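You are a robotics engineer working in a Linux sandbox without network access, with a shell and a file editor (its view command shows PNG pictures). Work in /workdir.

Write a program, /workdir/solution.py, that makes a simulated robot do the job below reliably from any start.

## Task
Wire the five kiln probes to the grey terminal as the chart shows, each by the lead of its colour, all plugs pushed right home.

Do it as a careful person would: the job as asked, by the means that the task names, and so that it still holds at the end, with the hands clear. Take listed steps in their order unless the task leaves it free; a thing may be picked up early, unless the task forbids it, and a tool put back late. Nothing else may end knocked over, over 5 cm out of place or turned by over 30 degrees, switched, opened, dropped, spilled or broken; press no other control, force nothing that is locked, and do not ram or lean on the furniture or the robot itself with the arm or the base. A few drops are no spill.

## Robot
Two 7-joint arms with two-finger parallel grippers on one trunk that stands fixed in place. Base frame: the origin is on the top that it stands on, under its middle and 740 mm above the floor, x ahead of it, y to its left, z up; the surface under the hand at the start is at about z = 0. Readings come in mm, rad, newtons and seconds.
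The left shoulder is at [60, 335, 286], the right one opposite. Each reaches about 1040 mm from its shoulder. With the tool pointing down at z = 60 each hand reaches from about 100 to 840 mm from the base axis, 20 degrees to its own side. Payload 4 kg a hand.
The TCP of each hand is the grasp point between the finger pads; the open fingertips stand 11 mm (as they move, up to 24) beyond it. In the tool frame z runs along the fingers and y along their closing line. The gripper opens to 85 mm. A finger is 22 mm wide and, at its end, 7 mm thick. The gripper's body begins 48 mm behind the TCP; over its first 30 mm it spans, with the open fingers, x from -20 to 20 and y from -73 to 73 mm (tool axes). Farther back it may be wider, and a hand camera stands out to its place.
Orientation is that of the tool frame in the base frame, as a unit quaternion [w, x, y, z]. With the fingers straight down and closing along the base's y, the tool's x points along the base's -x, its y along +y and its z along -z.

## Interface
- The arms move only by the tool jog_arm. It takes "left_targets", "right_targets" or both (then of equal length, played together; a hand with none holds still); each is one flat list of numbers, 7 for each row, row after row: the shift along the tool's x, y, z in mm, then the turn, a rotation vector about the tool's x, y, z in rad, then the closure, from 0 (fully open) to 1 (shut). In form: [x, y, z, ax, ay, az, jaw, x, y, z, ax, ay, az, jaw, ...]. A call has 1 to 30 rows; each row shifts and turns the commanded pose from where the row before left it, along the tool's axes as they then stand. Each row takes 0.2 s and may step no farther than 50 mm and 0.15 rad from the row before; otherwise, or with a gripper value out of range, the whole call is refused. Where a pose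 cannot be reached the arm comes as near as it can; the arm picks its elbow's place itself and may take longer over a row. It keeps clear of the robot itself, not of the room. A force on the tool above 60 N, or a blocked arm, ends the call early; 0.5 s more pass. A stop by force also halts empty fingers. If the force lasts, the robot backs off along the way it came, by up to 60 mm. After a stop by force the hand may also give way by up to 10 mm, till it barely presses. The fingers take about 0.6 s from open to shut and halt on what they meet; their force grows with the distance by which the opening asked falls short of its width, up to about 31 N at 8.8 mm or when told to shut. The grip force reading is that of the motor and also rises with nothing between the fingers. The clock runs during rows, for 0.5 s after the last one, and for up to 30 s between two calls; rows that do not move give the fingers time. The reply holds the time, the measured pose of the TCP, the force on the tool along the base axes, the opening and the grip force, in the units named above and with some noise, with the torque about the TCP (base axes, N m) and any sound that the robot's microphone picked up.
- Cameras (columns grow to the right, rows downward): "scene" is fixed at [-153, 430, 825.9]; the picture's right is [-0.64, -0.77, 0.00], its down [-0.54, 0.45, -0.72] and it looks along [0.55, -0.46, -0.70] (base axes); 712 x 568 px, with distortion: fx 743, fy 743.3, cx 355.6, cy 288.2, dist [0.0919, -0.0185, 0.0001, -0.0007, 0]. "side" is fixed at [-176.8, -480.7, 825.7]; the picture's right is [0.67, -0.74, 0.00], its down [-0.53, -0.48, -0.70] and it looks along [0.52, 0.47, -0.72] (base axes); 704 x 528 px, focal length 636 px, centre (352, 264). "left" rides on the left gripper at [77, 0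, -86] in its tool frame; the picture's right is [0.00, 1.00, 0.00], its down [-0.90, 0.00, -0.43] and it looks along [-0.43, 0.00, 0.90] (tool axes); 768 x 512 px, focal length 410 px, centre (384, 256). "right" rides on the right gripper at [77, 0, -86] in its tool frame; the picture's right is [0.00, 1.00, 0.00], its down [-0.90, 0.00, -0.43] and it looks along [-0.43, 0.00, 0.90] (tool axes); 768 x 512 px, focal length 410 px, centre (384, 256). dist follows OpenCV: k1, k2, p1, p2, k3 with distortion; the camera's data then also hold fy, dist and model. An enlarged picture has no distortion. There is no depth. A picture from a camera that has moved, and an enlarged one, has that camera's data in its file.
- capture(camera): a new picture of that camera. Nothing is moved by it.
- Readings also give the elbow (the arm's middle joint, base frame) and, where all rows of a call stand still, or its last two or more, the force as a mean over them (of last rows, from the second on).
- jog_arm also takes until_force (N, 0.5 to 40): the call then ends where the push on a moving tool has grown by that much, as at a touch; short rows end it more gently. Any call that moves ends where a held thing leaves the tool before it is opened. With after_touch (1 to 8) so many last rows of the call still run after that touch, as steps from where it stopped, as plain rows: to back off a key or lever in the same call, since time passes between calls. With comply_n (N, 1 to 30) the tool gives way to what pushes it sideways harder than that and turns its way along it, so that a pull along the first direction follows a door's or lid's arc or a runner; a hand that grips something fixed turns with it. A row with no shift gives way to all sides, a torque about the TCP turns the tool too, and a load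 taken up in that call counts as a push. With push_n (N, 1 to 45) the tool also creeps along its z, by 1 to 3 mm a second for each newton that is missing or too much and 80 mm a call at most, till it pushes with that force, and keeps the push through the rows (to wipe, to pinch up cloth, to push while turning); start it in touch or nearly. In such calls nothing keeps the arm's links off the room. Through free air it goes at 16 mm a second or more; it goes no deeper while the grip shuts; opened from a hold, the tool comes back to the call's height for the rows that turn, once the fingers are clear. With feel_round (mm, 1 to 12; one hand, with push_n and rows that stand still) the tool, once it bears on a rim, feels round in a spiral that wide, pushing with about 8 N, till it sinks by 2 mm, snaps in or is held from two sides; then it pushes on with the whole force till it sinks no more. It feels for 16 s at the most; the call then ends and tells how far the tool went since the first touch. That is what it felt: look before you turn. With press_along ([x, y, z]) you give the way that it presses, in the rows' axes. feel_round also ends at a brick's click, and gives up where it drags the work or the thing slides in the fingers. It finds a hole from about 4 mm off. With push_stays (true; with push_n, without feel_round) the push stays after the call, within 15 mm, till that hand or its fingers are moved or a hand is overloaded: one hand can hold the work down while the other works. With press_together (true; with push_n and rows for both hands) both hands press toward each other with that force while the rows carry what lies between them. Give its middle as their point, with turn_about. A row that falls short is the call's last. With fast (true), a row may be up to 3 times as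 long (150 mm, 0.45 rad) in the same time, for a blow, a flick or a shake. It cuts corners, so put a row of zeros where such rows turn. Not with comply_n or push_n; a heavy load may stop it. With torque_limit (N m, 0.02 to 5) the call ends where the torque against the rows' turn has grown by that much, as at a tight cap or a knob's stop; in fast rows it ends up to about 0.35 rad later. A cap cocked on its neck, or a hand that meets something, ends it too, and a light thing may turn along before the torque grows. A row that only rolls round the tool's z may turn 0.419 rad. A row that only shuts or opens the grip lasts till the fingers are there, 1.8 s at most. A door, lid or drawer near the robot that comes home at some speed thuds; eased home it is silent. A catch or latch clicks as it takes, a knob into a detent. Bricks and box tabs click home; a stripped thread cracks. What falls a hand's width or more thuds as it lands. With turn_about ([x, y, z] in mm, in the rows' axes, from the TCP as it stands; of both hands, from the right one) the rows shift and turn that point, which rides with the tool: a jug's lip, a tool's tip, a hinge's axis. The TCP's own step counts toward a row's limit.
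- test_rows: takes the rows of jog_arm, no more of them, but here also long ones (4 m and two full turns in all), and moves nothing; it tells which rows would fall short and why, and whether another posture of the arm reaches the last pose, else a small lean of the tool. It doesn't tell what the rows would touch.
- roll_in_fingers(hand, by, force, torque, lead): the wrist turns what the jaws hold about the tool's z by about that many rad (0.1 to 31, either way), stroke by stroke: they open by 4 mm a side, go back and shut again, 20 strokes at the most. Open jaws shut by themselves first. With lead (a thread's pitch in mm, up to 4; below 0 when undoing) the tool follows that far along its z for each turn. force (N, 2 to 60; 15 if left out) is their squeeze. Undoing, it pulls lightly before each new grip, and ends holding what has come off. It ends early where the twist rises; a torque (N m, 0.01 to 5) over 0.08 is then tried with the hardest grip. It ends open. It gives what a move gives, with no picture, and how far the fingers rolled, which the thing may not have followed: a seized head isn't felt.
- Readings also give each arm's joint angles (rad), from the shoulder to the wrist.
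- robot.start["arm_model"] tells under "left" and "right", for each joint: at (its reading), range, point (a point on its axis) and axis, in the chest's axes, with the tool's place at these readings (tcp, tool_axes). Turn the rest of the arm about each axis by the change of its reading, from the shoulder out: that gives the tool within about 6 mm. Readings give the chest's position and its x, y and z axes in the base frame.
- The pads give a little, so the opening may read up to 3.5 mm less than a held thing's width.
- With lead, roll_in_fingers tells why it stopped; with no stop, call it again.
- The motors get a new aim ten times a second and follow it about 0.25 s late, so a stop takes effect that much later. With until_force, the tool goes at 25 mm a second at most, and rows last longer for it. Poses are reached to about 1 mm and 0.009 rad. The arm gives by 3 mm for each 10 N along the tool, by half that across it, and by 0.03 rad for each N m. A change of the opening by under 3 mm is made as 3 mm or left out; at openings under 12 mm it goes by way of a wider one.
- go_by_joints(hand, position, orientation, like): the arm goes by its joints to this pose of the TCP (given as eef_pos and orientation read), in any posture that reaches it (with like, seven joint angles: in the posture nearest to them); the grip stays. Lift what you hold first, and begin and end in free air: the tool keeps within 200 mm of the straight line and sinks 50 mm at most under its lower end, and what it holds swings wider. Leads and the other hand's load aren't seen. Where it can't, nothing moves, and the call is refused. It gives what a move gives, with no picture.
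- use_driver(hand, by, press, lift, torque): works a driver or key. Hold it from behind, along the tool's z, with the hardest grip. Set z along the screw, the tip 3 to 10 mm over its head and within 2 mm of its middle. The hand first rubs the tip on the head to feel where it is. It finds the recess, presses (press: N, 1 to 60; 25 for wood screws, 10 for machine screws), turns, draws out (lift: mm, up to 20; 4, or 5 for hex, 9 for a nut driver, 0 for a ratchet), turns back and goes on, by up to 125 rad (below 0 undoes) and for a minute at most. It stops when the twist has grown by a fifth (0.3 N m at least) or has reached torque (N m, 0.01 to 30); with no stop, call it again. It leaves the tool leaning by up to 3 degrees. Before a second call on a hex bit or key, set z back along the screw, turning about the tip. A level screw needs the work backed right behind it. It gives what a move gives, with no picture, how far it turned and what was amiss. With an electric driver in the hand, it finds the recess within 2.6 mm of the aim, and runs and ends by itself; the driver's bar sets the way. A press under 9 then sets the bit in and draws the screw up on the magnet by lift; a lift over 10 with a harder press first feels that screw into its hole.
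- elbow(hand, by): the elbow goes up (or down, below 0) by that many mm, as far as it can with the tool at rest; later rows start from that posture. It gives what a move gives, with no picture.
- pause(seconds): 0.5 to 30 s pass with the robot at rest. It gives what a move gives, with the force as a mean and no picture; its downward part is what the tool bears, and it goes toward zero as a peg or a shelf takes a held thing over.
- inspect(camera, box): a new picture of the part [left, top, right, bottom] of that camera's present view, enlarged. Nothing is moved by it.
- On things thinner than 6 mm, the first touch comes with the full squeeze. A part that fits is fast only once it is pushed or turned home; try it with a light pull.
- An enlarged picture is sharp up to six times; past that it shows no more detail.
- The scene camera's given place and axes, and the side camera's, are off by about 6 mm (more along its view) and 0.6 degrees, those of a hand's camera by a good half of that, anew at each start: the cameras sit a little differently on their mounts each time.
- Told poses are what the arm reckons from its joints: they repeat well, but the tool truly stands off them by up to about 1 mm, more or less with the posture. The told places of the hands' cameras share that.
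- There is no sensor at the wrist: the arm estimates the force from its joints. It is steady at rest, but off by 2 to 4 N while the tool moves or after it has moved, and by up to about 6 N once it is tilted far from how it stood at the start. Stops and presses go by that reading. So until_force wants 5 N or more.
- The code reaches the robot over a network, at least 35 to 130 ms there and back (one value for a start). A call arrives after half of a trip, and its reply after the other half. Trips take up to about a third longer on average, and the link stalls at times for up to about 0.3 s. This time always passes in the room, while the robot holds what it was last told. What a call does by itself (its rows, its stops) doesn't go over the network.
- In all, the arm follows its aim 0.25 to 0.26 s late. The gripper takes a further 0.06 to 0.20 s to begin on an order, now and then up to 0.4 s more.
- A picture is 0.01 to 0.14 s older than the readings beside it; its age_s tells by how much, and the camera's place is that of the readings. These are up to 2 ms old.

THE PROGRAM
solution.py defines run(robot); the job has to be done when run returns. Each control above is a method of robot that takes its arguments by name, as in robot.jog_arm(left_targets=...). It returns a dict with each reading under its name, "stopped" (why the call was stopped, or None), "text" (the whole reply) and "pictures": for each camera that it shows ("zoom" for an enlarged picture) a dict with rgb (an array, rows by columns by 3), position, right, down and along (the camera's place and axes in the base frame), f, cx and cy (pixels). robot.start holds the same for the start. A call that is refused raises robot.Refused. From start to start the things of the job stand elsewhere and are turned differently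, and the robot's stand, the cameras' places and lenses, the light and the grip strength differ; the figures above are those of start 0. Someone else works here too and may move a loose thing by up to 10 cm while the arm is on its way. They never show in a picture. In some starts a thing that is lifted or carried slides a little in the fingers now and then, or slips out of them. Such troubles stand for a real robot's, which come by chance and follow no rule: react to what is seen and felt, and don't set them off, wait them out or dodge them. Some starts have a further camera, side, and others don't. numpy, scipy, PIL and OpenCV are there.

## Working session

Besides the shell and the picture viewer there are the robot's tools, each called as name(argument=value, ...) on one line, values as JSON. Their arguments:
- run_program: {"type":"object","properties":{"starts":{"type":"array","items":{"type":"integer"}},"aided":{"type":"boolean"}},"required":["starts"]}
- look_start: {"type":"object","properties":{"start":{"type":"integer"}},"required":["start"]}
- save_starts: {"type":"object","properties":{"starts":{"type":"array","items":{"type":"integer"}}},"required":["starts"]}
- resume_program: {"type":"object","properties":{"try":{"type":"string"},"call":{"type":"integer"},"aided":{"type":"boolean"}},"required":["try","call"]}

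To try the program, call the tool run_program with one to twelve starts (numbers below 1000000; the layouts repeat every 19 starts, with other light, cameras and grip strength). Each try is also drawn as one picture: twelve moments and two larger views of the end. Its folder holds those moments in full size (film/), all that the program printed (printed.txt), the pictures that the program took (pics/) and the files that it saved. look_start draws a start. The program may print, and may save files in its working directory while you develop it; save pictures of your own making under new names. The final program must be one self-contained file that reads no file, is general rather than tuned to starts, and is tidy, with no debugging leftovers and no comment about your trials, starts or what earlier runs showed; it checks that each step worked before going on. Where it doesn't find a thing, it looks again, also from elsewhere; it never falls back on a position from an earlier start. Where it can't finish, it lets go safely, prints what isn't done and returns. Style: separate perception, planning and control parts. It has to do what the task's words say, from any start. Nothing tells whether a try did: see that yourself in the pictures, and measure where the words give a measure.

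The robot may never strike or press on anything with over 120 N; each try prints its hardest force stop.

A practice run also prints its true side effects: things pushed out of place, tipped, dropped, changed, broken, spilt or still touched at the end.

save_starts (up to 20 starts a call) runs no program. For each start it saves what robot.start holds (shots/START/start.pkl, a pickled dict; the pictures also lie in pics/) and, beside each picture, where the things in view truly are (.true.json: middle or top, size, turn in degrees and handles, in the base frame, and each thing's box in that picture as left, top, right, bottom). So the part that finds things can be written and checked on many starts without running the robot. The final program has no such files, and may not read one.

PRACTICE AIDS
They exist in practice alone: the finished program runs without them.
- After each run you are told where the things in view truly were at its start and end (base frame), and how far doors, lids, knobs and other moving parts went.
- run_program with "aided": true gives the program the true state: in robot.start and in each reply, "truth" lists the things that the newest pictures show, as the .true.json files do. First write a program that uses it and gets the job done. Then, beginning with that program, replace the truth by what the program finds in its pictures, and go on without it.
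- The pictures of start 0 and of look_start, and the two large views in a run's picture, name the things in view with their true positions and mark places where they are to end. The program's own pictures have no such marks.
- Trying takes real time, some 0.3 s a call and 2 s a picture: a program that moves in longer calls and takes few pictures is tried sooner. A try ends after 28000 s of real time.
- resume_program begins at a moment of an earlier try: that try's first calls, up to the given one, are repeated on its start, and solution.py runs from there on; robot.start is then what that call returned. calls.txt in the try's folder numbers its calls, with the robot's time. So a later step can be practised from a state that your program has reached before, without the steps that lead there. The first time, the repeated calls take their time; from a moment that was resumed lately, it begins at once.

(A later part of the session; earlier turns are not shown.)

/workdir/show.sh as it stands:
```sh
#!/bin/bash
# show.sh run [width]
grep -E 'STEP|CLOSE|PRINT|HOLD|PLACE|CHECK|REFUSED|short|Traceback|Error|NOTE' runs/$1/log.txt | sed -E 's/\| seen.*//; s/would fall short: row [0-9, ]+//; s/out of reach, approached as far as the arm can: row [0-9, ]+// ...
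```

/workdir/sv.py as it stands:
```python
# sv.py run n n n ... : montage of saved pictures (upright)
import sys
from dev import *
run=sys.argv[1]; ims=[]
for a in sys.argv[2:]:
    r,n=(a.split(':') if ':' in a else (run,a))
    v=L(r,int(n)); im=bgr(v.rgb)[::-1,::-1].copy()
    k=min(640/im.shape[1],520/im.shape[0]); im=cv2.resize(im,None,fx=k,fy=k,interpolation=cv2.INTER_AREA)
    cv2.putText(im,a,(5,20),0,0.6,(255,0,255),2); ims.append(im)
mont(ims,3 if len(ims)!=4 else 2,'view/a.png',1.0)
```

run_program(starts=[0,22,23,31,21,28], aided=true)

```text
start 0: the program ran to its end; ended at 493 s after 375 calls; force stops 0; side effects: none; picture: runs/010_start0/film.png
truly, at the start (base frame, mm): red lead middle [337.0, -18.0, 3.0]; red plug middle [334.0, 242.0, 7.0], turned 1.0 degrees; red plug middle [339.0, -278.0, 7.0], turned -180.0 degrees; yellow lead middle [165.0, -3.0, 3.0]; yellow plug middle [143.0, 256.0, 7.0], turned -176.0 degrees; yellow plug middle [188.0, -262.0, 7.0], turned 5.0 degrees; green lead middle [295.0, -13.0, 3.0]; green plug middle [288.0, 247.0, 7.0], turned -179.0 degrees; green plug middle [302.0, -273.0, 7.0], turned 2.0 degrees; black lead middle [417.0, -31.0, 3.0]; black plug middle [425.0, 229.0, 7.0], turned 178.0 degrees; black plug middle [412.0, -291.0, 7.0], turned -1.0 degrees; blue lead middle [267.0, -135.0, 3.0]; blue plug middle [242.0, 123.0, 7.0], turned 6.0 degrees; blue plug middle [291.0, -394.0, 7.0], turned -175.0 degrees; wiring chart middle [715.0, -57.0, 133.0], turned -90.0 degrees
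truly, at the end (base frame, mm): red lead middle [359.0, 169.0, 21.0]; red plug middle [455.0, 350.0, 50.0], turned -90.0 degrees; red plug middle [455.0, 50.0, 50.0], turned -92.0 degrees; yellow lead middle [333.0, 136.0, 26.0]; yellow plug middle [455.0, 275.0, 50.0], turned -81.0 degrees; yellow plug middle [455.0, 0.0, 50.0], turned 92.0 degrees; green lead middle [321.0, 139.0, 20.0]; green plug middle [455.0, 200.0, 50.0], turned -56.0 degrees; green plug middle [455.0, 100.0, 50.0], turned -94.0 degrees; black lead middle [372.0, -84.0, 26.0]; black plug middle [455.0, -100.0, 50.0], turned -88.0 degrees; black plug middle [455.0, -215.0, 50.0], turned -90.0 degrees; blue lead middle [330.0, -186.0, 24.0]; blue plug middle [455.0, -50.0, 50.0], turned -89.0 degrees; blue plug middle [455.0, -320.0, 50.0], turned -90.0 degrees; wiring chart middle [715.0, -57.0, 133.0], turned -90.0 degrees
All five probes are wired.

start 22: the program ran to its end; ended at 668 s after 463 calls; force stops 0; side effects: none; picture: runs/010_start22/film.png
truly, at the start (base frame, mm): red lead middle [288.0, -48.0, 3.0]; red plug middle [279.0, 211.0, 7.0], turned 2.0 degrees; red plug middle [295.0, -308.0, 7.0], turned -179.0 degrees; yellow lead middle [146.0, 50.0, 3.0]; yellow plug middle [142.0, 309.0, 7.0], turned -180.0 degrees; yellow plug middle [150.0, -211.0, 7.0], turned 1.0 degrees; green lead middle [246.0, 30.0, 3.0]; green plug middle [246.0, 290.0, 7.0], turned 179.0 degrees; green plug middle [246.0, -230.0, 7.0], turned 0.0 degrees; black lead middle [340.0, 119.0, 3.0]; black plug middle [355.0, 379.0, 7.0], turned 177.0 degrees; black plug middle [328.0, -140.0, 7.0], turned -2.0 degrees; blue lead middle [196.0, 111.0, 3.0]; blue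 plug middle [183.0, 370.0, 7.0], turned 3.0 degrees; blue plug middle [208.0, -149.0, 7.0], turned -178.0 degrees; wiring chart middle [646.0, 4.0, 133.0], turned -93.0 degrees
truly, at the end (base frame, mm): red lead middle [310.0, 237.0, 23.0]; red plug middle [405.0, 400.0, 50.0], turned -76.0 degrees; red plug middle [405.0, 100.0, 50.0], turned -90.0 degrees; yellow lead middle [282.0, 189.0, 26.0]; yellow plug middle [405.0, 325.0, 50.0], turned 86.0 degrees; yellow plug middle [405.0, 50.0, 50.0], turned 93.0 degrees; green lead middle [276.0, 214.0, 22.0]; green plug middle [405.0, 250.0, 50.0], turned 88.0 degrees; green plug middle [405.0, 150.0, 50.0], turned -93.0 degrees; black lead middle [275.0, -80.0, 21.0]; black plug middle [405.0, -50.0, 50.0], turned -88.0 degrees; black plug middle [405.0, -165.0, 50.0], turned 92.0 degrees; blue lead middle [280.0, -139.0, 25.0]; blue plug middle [405.0, 0.0, 50.0], turned -89.0 degrees; blue plug middle [405.0, -270.0, 50.0], turned -93.0 degrees; wiring chart middle [646.0, 4.0, 133.0], turned -93.0 degrees
The black plug needs another try: it sits badly in the fingers.
The yellow plug needs another try: the fingers missed it.
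All five probes are wired.

start 23: the program ran to its end; ended at 582 s after 424 calls; force stops 0; side effects: none; picture: runs/010_start23/film.png
truly, at the start (base frame, mm): red lead middle [339.0, -65.0, 3.0]; red plug middle [336.0, 195.0, 7.0], turned 1.0 degrees; red plug middle [340.0, -325.0, 7.0], turned 180.0 degrees; yellow lead middle [173.0, -54.0, 3.0]; yellow plug middle [182.0, 205.0, 7.0], turned 178.0 degrees; yellow plug middle [165.0, -314.0, 7.0], turned -1.0 degrees; green lead middle [380.0, -144.0, 3.0]; green plug middle [432.0, 97.0, 7.0], turned 146.0 degrees; green plug middle [416.0, -398.0, 7.0], turned 10.0 degrees; black lead middle [406.0, -31.0, 3.0]; black plug middle [411.0, 227.0, 7.0], turned 178.0 degrees; black plug middle [444.0, -281.0, 7.0], turned 23.0 degrees; blue lead middle [227.0, -151.0, 3.0]; blue plug middle [187.0, 106.0, 7.0], turned 9.0 degrees; blue plug middle [266.0, -408.0, 7.0], turned -172.0 degrees; wiring chart middle [714.0, -145.0, 133.0], turned -90.0 degrees
truly, at the end (base frame, mm): red lead middle [364.0, 61.0, 30.0]; red plug middle [455.0, 250.0, 50.0], turned -87.0 degrees; red plug middle [455.0, -50.0, 50.0], turned -92.0 degrees; yellow lead middle [334.0, 37.0, 22.0]; yellow plug middle [455.0, 175.0, 50.0], turned 86.0 degrees; yellow plug middle [455.0, -100.0, 50.0], turned -92.0 degrees; green lead middle [391.0, -29.0, 27.0]; green plug middle [455.0, 100.0, 50.0], turned 90.0 degrees; green plug middle [455.0, 0.0, 50.0], turned 90.0 degrees; black lead middle [361.0, -188.0, 26.0]; black plug middle [455.0, -200.0, 50.0], turned -90.0 degrees; black plug middle [455.0, -315.0, 50.0], turned -97.0 degrees; blue lead middle [331.0, -286.0, 22.0]; blue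 plug middle [455.0, -150.0, 50.0], turned -89.0 degrees; blue plug middle [455.0, -420.0, 50.0], turned -90.0 degrees; wiring chart middle [714.0, -145.0, 133.0], turned -90.0 degrees
The black plug needs another try: the arm didn't get there.
All five probes are wired.

start 31: the program ran to its end; ended at 914 s after 661 calls; force stops 5, the hardest at 79 N; side effects: none; picture: runs/010_start31/film.png
truly, at the start (base frame, mm): red lead middle [231.0, -60.0, 3.0]; red plug middle [234.0, 199.0, 7.0], turned 178.0 degrees; red plug middle [234.0, -320.0, 7.0], turned 1.0 degrees; yellow lead middle [201.0, 179.0, 4.0]; yellow plug middle [202.0, 438.0, 7.0], turned -2.0 degrees; yellow plug middle [219.0, -77.0, 8.0], turned -153.0 degrees; green lead middle [209.0, 42.0, 4.0]; green plug middle [217.0, 299.0, 7.0], turned -3.0 degrees; green plug middle [206.0, -215.0, 7.0], turned -175.0 degrees; black lead middle [322.0, 97.0, 3.0]; black plug middle [307.0, 357.0, 7.0], turned -177.0 degrees; black plug middle [340.0, -162.0, 7.0], turned 4.0 degrees; blue lead middle [121.0, 14.0, 3.0]; blue plug middle [133.0, 274.0, 7.0], turned -2.0 degrees; blue plug middle [108.0, -246.0, 7.0], turned 177.0 degrees; wiring chart middle [606.0, -15.0, 133.0], turned -93.0 degrees
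truly, at the end (base frame, mm): red lead middle [275.0, 236.0, 23.0]; red plug middle [355.0, 400.0, 50.0], turned 90.0 degrees; red plug middle [355.0, 100.0, 50.0], turned 90.0 degrees; yellow lead middle [257.0, 225.0, 22.0]; yellow plug middle [355.0, 325.0, 50.0], turned -90.0 degrees; yellow plug middle [355.0, 50.0, 50.0], turned -91.0 degrees; green lead middle [294.0, 139.0, 24.0]; green plug middle [355.0, 250.0, 50.0], turned -91.0 degrees; green plug middle [355.0, 150.0, 50.0], turned 89.0 degrees; black lead middle [243.0, -129.0, 21.0]; black plug middle [355.0, -50.0, 50.0], turned -90.0 degrees; black plug middle [355.0, -165.0, 50.0], turned 90.0 degrees; blue lead middle [240.0, -141.0, 34.0]; blue plug middle [354.0, 0.0, 50.0], turned -88.0 degrees; blue plug middle [355.0, -270.0, 50.0], turned -91.0 degrees; wiring chart middle [606.0, -15.0, 133.0], turned -93.0 degrees
The blue plug needs another try: the arm didn't get there.
The blue plug needs another try: the arm didn't get there.
The blue plug needs another try: the arm didn't get there.
All five probes are wired.

start 21: the program ran to its end; ended at 699 s after 479 calls; force stops 0; side effects: none; picture: runs/010_start21/film.png
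truly, at the start (base frame, mm): red lead middle [415.0, -15.0, 4.0]; red plug middle [400.0, 243.0, 7.0], turned 179.0 degrees; red plug middle [418.0, -274.0, 7.0], turned 2.0 degrees; yellow lead middle [348.0, 202.0, 3.0]; yellow plug middle [305.0, 458.0, 7.0], turned -170.0 degrees; yellow plug middle [410.0, -50.0, 8.0], turned 12.0 degrees; green lead middle [296.0, 74.0, 3.0]; green plug middle [291.0, 335.0, 7.0], turned -179.0 degrees; green plug middle [301.0, -185.0, 7.0], turned 2.0 degrees; black lead middle [401.0, 103.0, 3.0]; black plug middle [426.0, 360.0, 7.0], turned 174.0 degrees; black plug middle [373.0, -154.0, 7.0], turned -3.0 degrees; blue lead middle [238.0, 56.0, 3.0]; blue plug middle [256.0, 315.0, 7.0], turned -4.0 degrees; blue plug middle [218.0, -204.0, 7.0], turned 175.0 degrees; wiring chart middle [714.0, 55.0, 133.0], turned -90.0 degrees
truly, at the end (base frame, mm): red lead middle [375.0, 259.0, 30.0]; red plug middle [455.0, 450.0, 50.0], turned 91.0 degrees; red plug middle [455.0, 150.0, 50.0], turned 90.0 degrees; yellow lead middle [333.0, 234.0, 27.0]; yellow plug middle [455.0, 375.0, 50.0], turned 90.0 degrees; yellow plug middle [455.0, 100.0, 50.0], turned 91.0 degrees; green lead middle [322.0, 232.0, 21.0]; green plug middle [455.0, 300.0, 50.0], turned -90.0 degrees; green plug middle [455.0, 200.0, 50.0], turned 91.0 degrees; black lead middle [377.0, 30.0, 31.0]; black plug middle [455.0, 0.0, 50.0], turned 89.0 degrees; black plug middle [455.0, -115.0, 50.0], turned 88.0 degrees; blue lead middle [330.0, -77.0, 27.0]; blue plug middle [455.0, 50.0, 50.0], turned -89.0 degrees; blue plug middle [455.0, -220.0, 50.0], turned -90.0 degrees; wiring chart middle [714.0, 55.0, 133.0], turned -90.0 degrees
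The red plug needs another try: the arm didn't get there.
The yellow plug needs another try: the fingers missed it.
All five probes are wired.

start 28: the program ran to its end; ended at 1230 s after 917 calls; force stops 0; side effects: none; picture: runs/010_start28/film.png
truly, at the start (base frame, mm): red lead middle [367.0, -99.0, 4.0]; red plug middle [352.0, 152.0, 7.0], turned -9.0 degrees; red plug middle [376.0, -348.0, 7.0], turned 165.0 degrees; yellow lead middle [175.0, -6.0, 3.0]; yellow plug middle [212.0, 251.0, 7.0], turned 171.0 degrees; yellow plug middle [139.0, -264.0, 7.0], turned -8.0 degrees; green lead middle [301.0, 3.0, 3.0]; green plug middle [299.0, 263.0, 7.0], turned 180.0 degrees; green plug middle [303.0, -256.0, 7.0], turned 1.0 degrees; black lead middle [378.0, 18.0, 3.0]; black plug middle [390.0, 275.0, 7.0], turned 178.0 degrees; black plug middle [363.0, -238.0, 7.0], turned 7.0 degrees; blue lead middle [373.0, 114.0, 4.0]; blue plug middle [339.0, 370.0, 7.0], turned 7.0 degrees; blue plug middle [410.0, -143.0, 7.0], turned -175.0 degrees; wiring chart middle [692.0, -64.0, 133.0], turned -85.0 degrees
truly, at the end (base frame, mm): red lead middle [382.0, 155.0, 43.0]; red plug middle [455.0, 350.0, 50.0], turned -90.0 degrees; red plug middle [455.0, 50.0, 50.0], turned -92.0 degrees; yellow lead middle [336.0, 116.0, 27.0]; yellow plug middle [455.0, 275.0, 50.0], turned -75.0 degrees; yellow plug middle [455.0, 0.0, 50.0], turned -91.0 degrees; green lead middle [328.0, 111.0, 24.0]; green plug middle [455.0, 200.0, 50.0], turned -90.0 degrees; green plug middle [455.0, 100.0, 50.0], turned 91.0 degrees; black lead middle [358.0, -89.0, 35.0]; black plug middle [455.0, -100.0, 50.0], turned 89.0 degrees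; black plug middle [455.0, -215.0, 50.0], turned 89.0 degrees; blue lead middle [373.0, -135.0, 41.0]; blue plug middle [455.0, -50.0, 50.0], turned -90.0 degrees; blue plug middle [455.0, -320.0, 50.0], turned 89.0 degrees; wiring chart middle [692.0, -64.0, 133.0], turned -85.0 degrees
The yellow plug needs another try: the arm didn't get there.
The red plug needs another try: the fingers missed it.
The red plug needs another try: the fingers missed it.
The red plug needs another try: the fingers missed it.
The red plug needs another try: the fingers missed it.
The red plug needs another try: the arm didn't get there.
The red plug needs another try: the arm didn't get there.
The red plug needs another try: it sits badly in the fingers.
All five probes are wired.
```

```bash
cd /workdir; ./show.sh 010_start31 170 | grep -v HOLD | grep -v "CLOSE \["
```

```text
[  18.4    29] STEP right red ends at [ 236. -321.] yaw -88 turn 90 pitch -20 aside 0 -> None cost 0.35 risk 0.00 p011 
[  29.9    43] PLACE [ 265.47 -144.72] yaw -90
[  40.6    65] STEP right red barrel at [ 259. -145.] yaw -126 turn 0 pitch 0 aside 0 -> [357. 101.] cost -1.73 risk 0.00 p014 
[  46.2    70] CLOSE none p015 red(259,-150,-128;1.0) yellow(220,-81,-72;1.0) black(227,-109,-89;0.5) black(344,-167,-85;0.4)
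[  50.7    76] STEP right yellow barrel at [219. -75.] yaw -72 turn 0 pitch 0 aside 0 -> [357.  51.] cost 0.62 risk 0.19 p017 
[  55.2    80] CLOSE none p018 yellow(221,-82,-73;1.0) black(206,-91,-84;0.5)
[  58.6    88] STEP left black ends at [ 342. -162.] yaw -85 turn -90 pitch -20 aside 0 -> None cost 0.66 risk 0.00 p020 
[  72.5   104] PLACE [146.79 -62.38] yaw -85
[  90.4   135] STEP right red barrel at [ 252. -167.] yaw -132 turn 0 pitch 0 aside 0 -> [357. 101.] cost -1.26 risk 0.00 p023 
[ 127.2   197] STEP left red ends at [255. 285.] yaw 76 turn -90 pitch -20 aside 0 -> None cost -1.47 risk 0.00 p027 
[ 138.6   216] PLACE [166.77  74.64] yaw 74
[ 148.1   243] STEP right black barrel at [117. -80.] yaw -138 turn 0 pitch 0 aside 0 -> [ 360. -163.] cost 0.91 risk 0.01 p030 
[ 200.3   316] STEP left black ends at [308. 282.] yaw 79 turn -90 pitch 0 aside 0 -> None cost -1.81 risk 0.00 p034 
[ 211.1   333] PLACE [232.55 115.99] yaw 81
[ 220.8   358] STEP left red barrel at [123.  98.] yaw 109 turn 0 pitch 0 aside 0 -> [358. 401.] cost -0.92 risk 0.19 p037 
[ 265.6   442] STEP right yellow barrel at [217. -75.] yaw -73 turn 0 pitch 0 aside 0 -> [357.  51.] cost 1.07 risk 0.18 p041 
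[ 298.9   507] STEP left yellow ends at [197. 447.] yaw 89 turn -90 pitch -20 aside 0 -> None cost 0.66 risk 0.00 p045 
[ 309.0   522] PLACE [273.69 533.48] yaw 140
[ 320.4   561] STEP left yellow barrel at [271. 525.] yaw 113 turn 0 pitch 0 aside 0 -> [358. 326.] cost -3.56 risk 0.00 p048 
[ 363.2   644] STEP left black barrel at [334. 215.] yaw 17 turn 0 pitch 0 aside 0 -> [359. -47.] cost -3.68 risk 0.00 p052 
[ 366.8   648] CLOSE none p053 black(334,215,19;0.9)
[ 370.2   655] STEP right black neck at [334. 215.] yaw 19 turn 0 pitch 0 aside 0 -> None cost 0.92 risk 1.45 p055 
[ 374.5   659] CLOSE none p056 black(337,215,21;0.9)
[ 377.8   666] STEP right green barrel at [ 207. -122.] yaw -121 turn 0 pitch 0 aside 0 -> [357. 151.] cost 2.43 risk 0.00 p058 
[ 411.7   745] STEP right green neck at [213. 365.] yaw 104 turn 180 pitch 0 aside 0 -> None cost 1.69 risk 0.35 p062 
[ 422.7   768] PLACE [203.65 100.79] yaw 104
[ 433.4   802] STEP right green ends at [178. 193.] yaw 55 turn -90 pitch 0 aside 0 -> None cost 1.54 risk 0.00 p065 
[ 443.6   816] PLACE [210.24  91.01] yaw 55
[ 453.6   843] STEP right green ends at [183. 154.] yaw 48 turn -90 pitch 0 aside 0 -> None cost 2.21 risk 0.00 p068 
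[ 463.9   862] PLACE [199.88  83.59] yaw 48
[ 474.4   892] STEP left green barrel at [201. 109.] yaw 14 turn 0 pitch 0 aside 0 -> [358. 251.] cost 0.76 risk 0.05 p071 
[ 500.1   947] #339 test_rows right hand (row 2: the arm would meet the other arm; short by 59.0 mm and 0.052 rad; no clear posture reaches the last pose from here; it do
[ 500.1   948] #340 test_rows right hand (row 3: the arm would meet the other arm; short by 54.0 mm and 0.175 rad; no clear posture reaches the last pose from here; it do
[ 500.1   949] #341 test_rows left hand (row 3: the arm would meet the other arm; short by 48.0 mm and 0.14 rad; no clear posture reaches the last pose from here; it does
[ 500.1   950] STEP left blue ends at [132. 278.] yaw 77 turn -90 pitch -40 aside 0 -> None cost 2.87 risk 0.00 p075 
[ 511.3   966] PLACE [208.53  98.14] yaw 78
[ 521.5   988] STEP left blue barrel at [225. 111.] yaw 54 turn 0 pitch 0 aside 0 -> [359.   4.] cost 0.92 risk 0.49 p078 
[ 562.2  1052] #389 test_rows left hand (row 3: the arm would meet the other arm; short by 69.0 mm and 0.262 rad; no clear posture reaches the last pose from here)
[ 562.2  1053] #390 test_rows left hand (row 3: the arm would meet the other arm; short by 66.0 mm and 0.244 rad; no clear posture reaches the last pose from here)
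[ 562.2  1054] #391 test_rows left hand (row 3: the arm would meet the robot's body; short by 74.0 mm and 0.262 rad; no clear posture reaches the last pose from here)
[ 562.2  1056] #392 test_rows left hand (row 2: the arm would meet the other arm; short by 90.0 mm and 0.105 rad; no clear posture reaches the last pose from here)
[ 562.2  1056] #393 test_rows left hand (row 2: the arm would meet the other arm; short by 87.0 mm and 0.105 rad; no clear posture reaches the last pose from here)
[ 562.2  1057] #394 test_rows left hand (row 2: the arm would meet the other arm; short by 94.0 mm and 0.105 rad; no clear posture reaches the last pose from here)
[ 562.2  1058] #395 test_rows left hand (row 2: the arm would meet the other arm; short by 53.0 mm and 0.052 rad; no clear posture reaches the last pose from here; it doe
[ 562.2  1059] #396 test_rows left hand (row 2: the arm would meet the other arm; short by 48.0 mm and 0.052 rad; no clear posture reaches the last pose from here; it doe
[ 562.2  1059] #397 test_rows left hand (row 2: the arm would meet the other arm; short by 58.0 mm and 0.07 rad; no clear posture reaches the last pose from here; it does
[ 562.2  1060] STEP left blue ends at [ 119. -293.] yaw -54 turn 90 pitch -40 aside 0 -> None cost 5.46 risk 4.00 p082 
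[ 574.0  1074] PLACE [ 178.75 -251.61] yaw -3
[ 575.0  1077] #405   jog l 12  [127.3, -272.1, 129.4] yaw 45.4 pitch -33.5 F [0.1, -0.9, 1.9] op 30.0 24.2 q [ 0.86  0.82 -0.58  1.56 -0.2   0.59  1.28]  ['left hand (ro
[ 575.0  1077] PRINT The blue plug needs another try: the arm didn't get there.
[ 575.7  1079] #406   jog l 8  [127.6, -272.4, 129.7] yaw 45.4 pitch -33.5 F [0.2, -1.0, 1.9] op 30.0 25.2 q [ 0.86  0.82 -0.58  1.56 -0.2   0.59  1.28]  ['left hand (row
[ 583.6  1097] #409   jog l 17  [127.8, -271.9, 126.9] yaw 45.4 pitch -33.6 F [0.3, -1.2, 2.3] op 42.2 0.0 q [ 0.87  0.83 -0.57  1.55 -0.21  0.59  1.29]  ['left hand (row
[ 590.0  1108] #415 test_rows left hand (row 3: the arm would meet the other arm; short by 64.0 mm and 0.244 rad; no clear posture reaches the last pose from here)
[ 590.0  1109] #416 test_rows left hand (row 3: the arm would meet the other arm; short by 58.0 mm and 0.227 rad; no clear posture reaches the last pose from here)
[ 590.0  1110] #417 test_rows left hand (row 3: the arm would meet the other arm; short by 68.0 mm and 0.244 rad; no clear posture reaches the last pose from here)
[ 590.0  1111] #418 test_rows left hand (row 2: the arm would meet the other arm; short by 83.0 mm and 0.087 rad; no clear posture reaches the last pose from here)
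[ 590.0  1112] #419 test_rows left hand (row 2: the arm would meet the other arm; short by 79.0 mm and 0.087 rad; no clear posture reaches the last pose from here)
[ 590.0  1113] #420 test_rows left hand (row 2: the arm would meet the other arm; short by 85.0 mm and 0.105 rad; no clear posture reaches the last pose from here)
[ 590.0  1113] #421 test_rows left hand (row 2: the arm would meet the other arm; short by 46.0 mm and 0.052 rad; no clear posture reaches the last pose from here; it doe
[ 590.0  1114] #422 test_rows left hand (row 2: the arm would meet the other arm; short by 40.0 mm and 0.035 rad; no clear posture reaches the last pose from here; it doe
[ 590.0  1115] #423 test_rows left hand (row 2: the arm would meet the other arm; short by 51.0 mm and 0.052 rad; no clear posture reaches the last pose from here; it doe
[ 590.0  1115] STEP left blue ends at [ 123. -289.] yaw -57 turn 90 pitch -40 aside 0 -> None cost 3.63 risk 0.00 p085 
[ 601.6  1131] PLACE [ 182.97 -249.25] yaw -7
[ 602.9  1135] #431   jog l 12  [138.6, -266.1, 129.8] yaw 47.6 pitch -29.0 F [-0.5, -2.1, 0.4] op 30.0 25.1 q [ 0.96  0.77 -0.43  1.54 -0.25  0.64  1.25]  ['left hand (r
[ 602.9  1135] PRINT The blue plug needs another try: the arm didn't get there.
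[ 603.7  1136] #432   jog l 7  [138.5, -266.1, 129.6] yaw 47.5 pitch -29.1 F [-0.4, -2.0, 0.5] op 30.0 24.9 q [ 0.96  0.77 -0.43  1.54 -0.25  0.64  1.25]  ['left hand (ro
[ 615.6  1159] #439 test_rows left hand (row 3: the arm would meet the robot's body; short by 46.0 mm and 0.175 rad; no clear posture reaches the last pose from here)
[ 615.6  1160] #440 test_rows left hand (row 3: the arm would meet the other arm; short by 33.0 mm and 0.14 rad; no clear posture reaches the last pose from here)
[ 615.6  1161] #441 test_rows left hand (row 3: the arm would meet the robot's body; short by 51.0 mm and 0.192 rad; no clear posture reaches the last pose from here)
[ 615.6  1162] #442 test_rows left hand (row 3: the arm would meet the other arm; short by 40.0 mm and 0.157 rad; no clear posture reaches the last pose from here; it doe
[ 615.6  1164] #443 test_rows left hand (row 3: the arm would meet the other arm; short by 42.0 mm and 0.157 rad; no clear posture reaches the last pose from here; it doe
[ 615.6  1165] #444 test_rows left hand (row 3: the arm would meet the other arm; short by 17.0 mm and 0.07 rad; no clear posture reaches the last pose from here; it does
[ 615.6  1166] #445 test_rows left hand (row 3: the arm would meet the other arm; short by 9.0 mm and 0.035 rad; no clear posture reaches the last pose from here; it does
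[ 615.6  1167] #446 test_rows left hand (row 3: the arm would meet the other arm; short by 7.0 mm and 0.017 rad; no clear posture reaches the last pose from here; it does
[ 615.6  1167] STEP left blue cable at [  70. -161.] yaw 100 turn 0 pitch 0 aside 0 -> None cost 6.66 risk 0.00 p088 
[ 622.7  1174] #450   jog l 5  [73.7, -175.3, 129.7] yaw 100.0 pitch -0.2 F [-0.6, 0.4, 0.9] op 18.1 0.0 q [ 1.68  0.64  0.23  1.57 -0.17  0.95 -0.01]  ['left hand (row 1
[ 622.7  1174] PRINT The blue plug needs another try: the arm didn't get there.
[ 627.9  1185] #455 test_rows left hand (row 3: the arm would meet the robot's body; short by 46.0 mm and 0.175 rad; no clear posture reaches the last pose from here)
[ 627.9  1186] #456 test_rows left hand (row 3: the arm would meet the other arm; short by 35.0 mm and 0.14 rad; no clear posture reaches the last pose from here)
[ 627.9  1187] #457 test_rows left hand (row 3: the arm would meet the robot's body; short by 52.0 mm and 0.192 rad; no clear posture reaches the last pose from here)
[ 627.9  1188] #458 test_rows left hand (row 2: the arm would meet the other arm; short by 83.0 mm and 0.122 rad; no clear posture reaches the last pose from here)
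[ 627.9  1189] #459 test_rows left hand (row 2: the arm would meet the other arm; short by 78.0 mm and 0.105 rad; no clear posture reaches the last pose from here)
[ 627.9  1190] #460 test_rows left hand (row 2: the arm would meet the other arm; short by 88.0 mm and 0.122 rad; no clear posture reaches the last pose from here)
[ 627.9  1191] #461 test_rows left hand (row 2: the arm would meet the other arm; short by 32.0 mm and 0.035 rad; no clear posture reaches the last pose from here; it doe
[ 627.9  1192] #462 test_rows left hand (row 2: the arm would meet the other arm; short by 24.0 mm and 0.035 rad; no clear posture reaches the last pose from here; it doe
[ 627.9  1193] #463 test_rows left hand (row 2: the arm would meet the other arm; short by 38.0 mm and 0.052 rad; no clear posture reaches the last pose from here; it doe
[ 627.9  1193] STEP left blue ends at [ 139. -284.] yaw -48 turn 90 pitch -40 aside 0 -> None cost 6.57 risk 0.76 p091 
[ 641.8  1212] PLACE [ 198.64 -243.35] yaw 2
[ 653.5  1233] STEP left blue barrel at [ 197. -260.] yaw -36 turn 180 pitch 0 aside 0 -> None cost 3.05 risk 0.00 p094 
[ 666.6  1249] PLACE [ 197.99 -198.11] yaw -11
[ 678.7  1268] STEP left blue barrel at [ 198. -193.] yaw -11 turn 0 pitch 0 aside 0 -> [ 360. -268.] cost -0.48 risk 0.00 p097 
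[ 723.7  1335] STEP left black cable at [281.  -8.] yaw 60 turn 0 pitch 0 aside 0 -> None cost 7.41 risk 0.00 p101 
[ 748.2  1401] STEP left black cable at [266.  10.] yaw 45 turn 0 pitch 0 aside 0 -> None cost 7.20 risk 0.05 p104 
[ 751.7  1405] CLOSE none p105 
[ 754.4  1412] STEP right black cable at [244. -11.] yaw -135 turn 0 pitch 0 aside 0 -> None cost 7.43 risk 0.04 p107 
[ 804.0  1535] STEP right black pin at [272. 162.] yaw -171 turn 180 pitch 0 aside 0 -> None cost 5.03 risk 5.44 p114 
[ 808.5  1539] CLOSE none p115 
[ 817.4  1557] STEP right black cable at [261. 111.] yaw -65 turn 0 pitch 0 aside 0 -> None cost 6.88 risk 0.00 p121 
[ 822.0  1561] CLOSE none p122 black(322,161,6;0.9)
[ 831.2  1579] #596 test_rows right hand (row 2: the arm would meet the other arm; short by 111.0 mm and 0.035 rad; no clear posture reaches the last pose from here)
[ 831.2  1580] #597 test_rows right hand (row 2: the arm would meet the other arm; short by 97.0 mm and 0.035 rad; no clear posture reaches the last pose from here)
[ 831.2  1582] #598 test_rows right hand (row 4: the arm would meet the other arm; short by 111.0 mm and 0.681 rad; no clear posture reaches the last pose from here)
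[ 831.2  1584] #599 test_rows right hand (row 4: the arm would meet the other arm; short by 104.0 mm and 0.646 rad; no clear posture reaches the last pose from here)
[ 831.2  1584] STEP right black cable at [261. 111.] yaw -65 turn 0 pitch 0 aside 0 -> None cost 7.33 risk 0.00 p128 
[ 836.2  1589] CLOSE none p129 black(322,163,11;0.8)
[ 844.4  1607] #612 test_rows right hand (row 2: the arm would meet the other arm; short by 108.0 mm and 0.035 rad; no clear posture reaches the last pose from here)
[ 844.4  1608] #613 test_rows right hand (row 2: the arm would meet the other arm; short by 96.0 mm and 0.035 rad; no clear posture reaches the last pose from here)
[ 844.4  1609] #614 test_rows right hand (row 4: the arm would meet the other arm; short by 114.0 mm and 0.716 rad; no clear posture reaches the last pose from here)
[ 844.4  1611] #615 test_rows right hand (row 4: the arm would meet the other arm; short by 103.0 mm and 0.611 rad; no clear posture reaches the last pose from here)
[ 844.4  1612] STEP left black cable at [247. 138.] yaw 120 turn 0 pitch 0 aside 0 -> None cost 7.35 risk 0.00 p135 
[ 872.9  1674] STEP left black barrel at [219.  89.] yaw 12 turn 0 pitch 0 aside 0 -> [359. -47.] cost -0.89 risk 0.00 p138 
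[ 913.6  1739] CHECK p141 [('red', 28.5), ('yellow', 29.5), ('green', 28.5), ('red', 28.5), ('green', 28.0)]
[ 913.6  1740] CHECK p142 [('blue', 27.5), ('black', 27.0), ('yellow', 28.0), ('blue', 28.0), ('black', 27.0)]
[ 913.6  1740] PRINT All five probes are wired.
```

View /workdir/runs/010_start31/film.png

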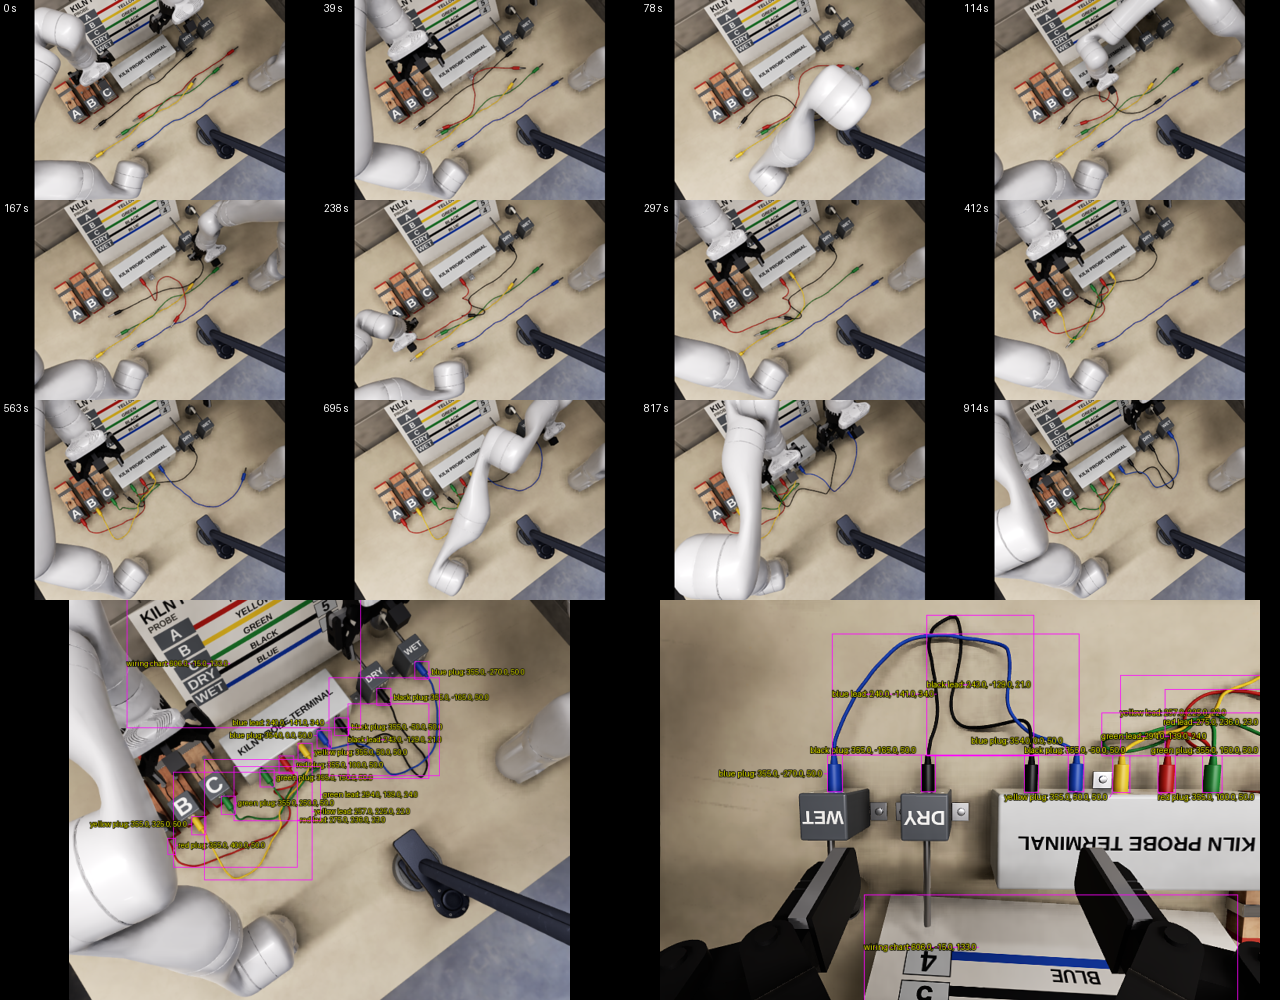

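```bash
cd /workdir && grep -n -E "force on the tool|exceed|overload|blocked|above" runs/010_start31/log.txt | cut -c1-260 | head; echo; awk '/jog|go_/' runs/010_start31/log.txt | sed -E 's/.*\] *([a-zA-Z][^\[]*)(\[.*)?$/\1/' | sed -E 's/[0-9.]+/N/g' | sort | uniq -c | sort -rn | head -12 | cut -c1-200
```

```text
99:[ 112.9   175] #73   jog r 14 {'until_force': 25} [347.0, 99.6, 68.7] yaw 0.4 pitch -1.7 F [-0.1, -1.5, 0.4] op 14.8 24.5 q [ 0.5   0.96 -0.88  1.52  0.78  1.07  1.58] stopped in row 13 (right hand): the force on the tool change ['heard: snap']
148:[ 172.7   286] #111   jog r 14 {'until_force': 25} [346.1, -165.0, 67.8] yaw 0.4 pitch -2.3 F [2.3, 0.2, -1.1] op 14.8 24.4 q [-2.42 -0.51 -2.77  2.17 -0.36  0.56  3.08] stopped in row 12 (right hand): the force on the tool change ['heard: snap']
240:[ 285.2   484] #186   jog r 14 {'until_force': 25} [346.8, 49.7, 69.2] yaw 0.6 pitch -1.7 F [-1.6, -0.7, 0.2] op 14.8 24.7 q [ 0.6   0.76 -0.49  1.68  0.43  0.84  1.87] stopped in row 13 (right hand): the force on the tool change ['heard: snap']
347:[ 404.2   731] #270   jog r 14 {'until_force': 25} [342.8, 149.7, 69.7] yaw 0.6 pitch -1.7 F [0.7, 0.5, -1.7] op 14.8 24.9 q [ 0.62  1.   -0.82  1.35  0.73  1.12  1.61] stopped in row 12 (right hand): the force on the tool change ['heard: snap']
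706:[ 770.7  1447] #553   jog r 30 {'until_force': 6} [200.4, -12.8, 93.2] yaw -139.9 pitch 0.4 F [3.4, -3.8, -1.4] op 3.0 24.5 q [ 0.97  0.46 -0.23  2.12  0.18  0.59 -0.64] stopped in row 17 (right hand): the force on the tool change 
709:[ 779.5  1473] #556   jog l 22  [336.7, 207.9, 419.1] yaw 1.4 pitch -24.8 F [-0.5, -1.1, 0.6] op 85.1 0.0 q [ 0.31  0.26  0.04  1.28 -0.14  2.01  2.81] stopped in row 10 (right hand): the force on the tool passed 
710:[ 779.5  1473] #556   jog r 22  [248.0, -64.6, 186.2] yaw -96.6 pitch -6.5 F [8.9, 7.2, -21.5] op 19.2 2.8 q [ 0.28  0.22 -0.67  2.12  0.06  0.78  0.48] stopped in row 10 (right hand): the force on the tool passed 
712:[ 782.8  1481] #558   jog r 14  [261.2, -74.7, 189.4] yaw -84.1 pitch -8.0 F [5.8, 8.8, -20.5] op 21.8 2.4 q [ 0.09  0.24 -0.81  2.11  0.08  0.79  0.74] stopped in row 4 (right hand): the force on the tool passed  
717:[ 788.9  1497] #562   jog l 13  [352.2, 272.4, 346.8] yaw -0.0 pitch -33.6 F [-1.0, -2.2, 1.7] op 85.1 0.0 q [ 0.15  0.39  0.05  1.41 -0.08  1.93  3.04] stopped in row 4 (right hand): the force on the tool passed  
718:[ 788.9  1497] #562   jog r 13  [264.8, -97.2, 181.0] yaw -70.9 pitch -9.6 F [2.3, 10.0, -21.5] op 77.0 0.1 q [-0.11  0.31 -0.95  2.12  0.11  0.81  1.01] stopped in row 4 (right hand): the force on the tool passed  

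    473 op N N q 
     35 stopped in row N (left hand): force  
     18 stopped in row N (right hand): force 
      8 stopped in row N (left hand): force 
      6 stopped in row N (right hand): the force on the tool passed  
      5 stopped in row N (right hand): the force on the tool change 
      2 stopped in row N (right hand): the force on the tool passed 
```

```bash
cd /workdir && sed -n '695,740p' runs/010_start31/log.txt | cut -c1-230; python3 sv.py 010_start31 107 108 109 110 111 112
```

```text
[ 754.4  1410] #544 PIC p107 capture {'camera': 'right'}
[ 754.4  1412] STEP right black cable at [244. -11.] yaw -135 turn 0 pitch 0 aside 0 -> None cost 7.43 risk 0.04 p107 | seen black(331,188,21;0.6)
[ 759.7  1415] #546   jog l 18  [500.2, 459.8, 379.1] yaw 57.2 pitch -0.0 F [-0.7, -0.2, 0.3] op 85.1 0.1 q [-0.02  0.36  0.42  1.2  -0.14  1.61  2.55]  
[ 759.7  1415] #546   jog r 18  [255.7, -0.7, 129.4] yaw -135.3 pitch 0.1 F [-0.7, 0.2, 0.6] op 85.1 0.0 q [ 0.83  0.44 -0.27  1.97  0.17  0.76 -0.42]  
[ 759.7  1417] #547 PIC p108 capture {'camera': 'right'}
[ 759.7  1417] CLOSE [237.43 -20.82] yaw -140 score 0.90 TRUE black plug [355.0, -165.0, 50.0] rel [-44.7 186.6  79.7] tilt 90
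[ 761.4  1419] #548   jog r 4  [249.2, -11.4, 41.8] yaw -139.9 pitch -0.0 F [0.1, 0.2, -0.3] op 17.8 0.1 q [ 0.9   0.6  -0.18  2.1   0.23  0.45 -0.56]  
[ 763.3  1422] #549   jog r 5 {'until_force': 6} [248.8, -10.2, 24.5] yaw -140.0 pitch -0.2 F [-0.1, 0.4, 0.2] op 17.8 0.1 q [ 0.92  0.65 -0.16  2.11  0.24  0.4  -0.57] stopped in row 5 (right hand): force 
[ 764.1  1423] #550   jog r 1  [248.5, -11.1, 25.8] yaw -140.0 pitch -0.2 F [-0.2, 0.7, -0.9] op 17.8 0.0 q [ 0.92  0.64 -0.16  2.11  0.24  0.4  -0.57]  
[ 765.1  1426] #551   jog r 1  [248.7, -10.9, 25.8] yaw -140.0 pitch -0.2 F [0.2, 0.8, -0.7] op 3.0 24.6 q [ 0.92  0.64 -0.16  2.11  0.24  0.4  -0.57]  
[ 766.6  1432] #552   jog r 5  [249.5, -10.4, 131.3] yaw -139.9 pitch -0.0 F [1.2, -0.1, -1.1] op 3.0 24.4 q [ 0.84  0.41 -0.26  2.01  0.15  0.74 -0.49]  
[ 770.7  1447] #553   jog r 30 {'until_force': 6} [200.4, -12.8, 93.2] yaw -139.9 pitch 0.4 F [3.4, -3.8, -1.4] op 3.0 24.5 q [ 0.97  0.46 -0.23  2.12  0.18  0.59 -0.64] stopped in row 17 (right hand): the force on the tool change
[ 774.4  1458] #554   jog r 16 {'until_force': 6} [200.1, -12.4, 32.0] yaw -139.9 pitch 0.4 F [3.2, -4.5, 1.4] op 3.0 24.5 q [ 1.04  0.6  -0.16  2.17  0.24  0.39 -0.69]  
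[ 775.9  1463] #555   jog r 1  [200.0, -12.1, 31.7] yaw -139.9 pitch 0.6 F [-0.8, -0.4, 0.6] op 18.1 0.1 q [ 1.04  0.61 -0.16  2.17  0.24  0.4  -0.7 ]  
[ 779.5  1473] #556   jog l 22  [336.7, 207.9, 419.1] yaw 1.4 pitch -24.8 F [-0.5, -1.1, 0.6] op 85.1 0.0 q [ 0.31  0.26  0.04  1.28 -0.14  2.01  2.81] stopped in row 10 (right hand): the force on the tool passed 
[ 779.5  1473] #556   jog r 22  [248.0, -64.6, 186.2] yaw -96.6 pitch -6.5 F [8.9, 7.2, -21.5] op 19.2 2.8 q [ 0.28  0.22 -0.67  2.12  0.06  0.78  0.48] stopped in row 10 (right hand): the force on the tool passed 
[ 780.4  1475] #557   jog l 1  [332.7, 199.9, 420.3] yaw 0.1 pitch -25.9 F [-0.3, 0.2, 1.3] op 85.1 0.2 q [ 0.32  0.27  0.02  1.27 -0.15  2.03  2.81]  
[ 782.8  1481] #558   jog r 14  [261.2, -74.7, 189.4] yaw -84.1 pitch -8.0 F [5.8, 8.8, -20.5] op 21.8 2.4 q [ 0.09  0.24 -0.81  2.11  0.08  0.79  0.74] stopped in row 4 (right hand): the force on the tool passed  
[ 785.6  1487] #559   jog l 1  [332.7, 200.1, 420.5] yaw 0.1 pitch -25.8 F [-0.1, 0.2, 1.4] op 85.1 0.0 q [ 0.32  0.27  0.02  1.27 -0.15  2.03  2.81]  
[ 785.6  1487] #559   jog r 1  [261.2, -72.8, 180.0] yaw -83.6 pitch -7.4 F [0.6, 3.6, -10.0] op 83.6 0.1 q [ 0.12  0.29 -0.79  2.1   0.1   0.79  0.72]  
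[ 785.6  1488] #560 PIC p109 capture {'camera': 'left'}
[ 785.6  1490] #561 PIC p110 capture {'camera': 'right'}
[ 788.9  1497] #562   jog l 13  [352.2, 272.4, 346.8] yaw -0.0 pitch -33.6 F [-1.0, -2.2, 1.7] op 85.1 0.0 q [ 0.15  0.39  0.05  1.41 -0.08  1.93  3.04] stopped in row 4 (right hand): the force on the tool passed  
[ 788.9  1497] #562   jog r 13  [264.8, -97.2, 181.0] yaw -70.9 pitch -9.6 F [2.3, 10.0, -21.5] op 77.0 0.1 q [-0.11  0.31 -0.95  2.12  0.11  0.81  1.01] stopped in row 4 (right hand): the force on the tool passed  
[ 789.7  1499] #563   jog l 1  [358.1, 290.4, 330.2] yaw 0.1 pitch -34.8 F [-0.2, -2.1, 2.7] op 85.1 0.1 q [ 0.08  0.42  0.01  1.42 -0.05  1.9   3.06]  
[ 793.7  1507] #564   jog r 11  [273.2, -119.0, 175.7] yaw -59.0 pitch -11.7 F [2.9, 16.8, -26.1] op 78.8 0.0 q [-0.23  0.38 -1.02  2.11  0.14  0.86  1.25] stopped in row 4 (right hand): the force on the tool passed  
[ 793.7  1509] #565 PIC p111 capture {'camera': 'left'}
[ 793.7  1511] #566 PIC p112 capture {'camera': 'right'}
[ 798.4  1520] #567   jog l 9  [330.7, 208.7, 328.8] yaw -0.0 pitch -24.7 F [-1.1, -1.4, 1.3] op 85.1 0.4 q [ 0.18  0.28 -0.15  1.55 -0.09  1.72  2.81] stopped in row 4 (right hand): the force on the tool passed  
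[ 798.4  1520] #567   jog r 9  [274.0, -113.0, 178.7] yaw -47.7 pitch -10.9 F [2.1, 7.5, -17.4] op 79.5 0.0 q [-0.16  0.4  -0.99  2.06  0.17  0.92  1.39] stopped in row 4 (right hand): the force on the tool passed  
[ 800.4  1525] #568   jog l 3  [298.2, 110.6, 330.6] yaw 0.2 pitch -12.1 F [0.2, -1.7, -0.5] op 85.1 0.0 q [ 0.41  0.17 -0.26  1.62 -0.08  1.52  2.48]  
[ 804.0  1531] #569   jog r 8  [295.8, -116.0, 334.7] yaw -0.8 pitch -10.8 F [0.3, -0.4, -1.1] op 85.1 0.1 q [-0.39  0.38 -1.37  1.64  0.2   1.5   2.13]  
[ 804.0  1532] #570 PIC p113 capture {'camera': 'left'}
[ 804.0  1534] #571 PIC p114 capture {'camera': 'right'}
[ 804.0  1535] STEP right black pin at [272. 162.] yaw -171 turn 180 pitch 0 aside 0 -> None cost 5.03 risk 5.44 p114 | seen black(272,162,-171;0.4)
[ 808.5  1538] #573   jog l 10  [499.8, 458.5, 379.0] yaw 57.2 pitch 0.1 F [0.8, 1.2, 0.0] op 85.1 0.1 q [-0.17  0.35  0.18  1.2  -0.06  1.59  2.48]  
[ 808.5  1538] #573   jog r 10  [255.5, 159.1, 129.2] yaw 8.8 pitch -0.1 F [0.4, -0.4, -0.4] op 85.1 0.0 q [ 0.72  0.87 -0.88  1.45  0.69  1.16  1.58]  
[ 808.5  1539] #574 PIC p115 capture {'camera': 'right'}
[ 808.5  1539] CLOSE none p115 
[ 812.6  1542] #575   jog l 11  [332.3, 201.4, 421.8] yaw 0.0 pitch -26.0 F [-0.7, -0.3, 2.1] op 85.1 0.0 q [ 0.2   0.28 -0.14  1.26 -0.12  2.03  2.76]  
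[ 812.6  1542] #575   jog r 11  [334.2, -199.3, 419.9] yaw 0.2 pitch -25.8 F [-0.6, -0.4, -0.2] op 85.1 0.1 q [-0.4   0.55 -1.31  1.24  0.18  2.03  2.26]  
[ 812.6  1544] #576 PIC p116 capture {'camera': 'left'}
[ 812.6  1545] #577 PIC p117 capture {'camera': 'right'}
[ 814.7  1547] #578   jog l 3  [358.7, 290.2, 329.0] yaw 0.0 pitch -35.0 F [-0.5, -2.6, 1.4] op 85.1 0.1 q [ 0.02  0.43 -0.1   1.42 -0.03  1.9   3.02]  
[ 814.7  1547] #578   jog r 3  [357.6, -291.1, 328.8] yaw -0.3 pitch -35.4 F [0.3, 0.3, 0.2] op 85.1 0.0 q [-0.56  0.74 -1.25  1.39  0.3   1.98  2.42]  
[ 814.7  1548] #579 PIC p118 capture {'camera': 'left'}
```

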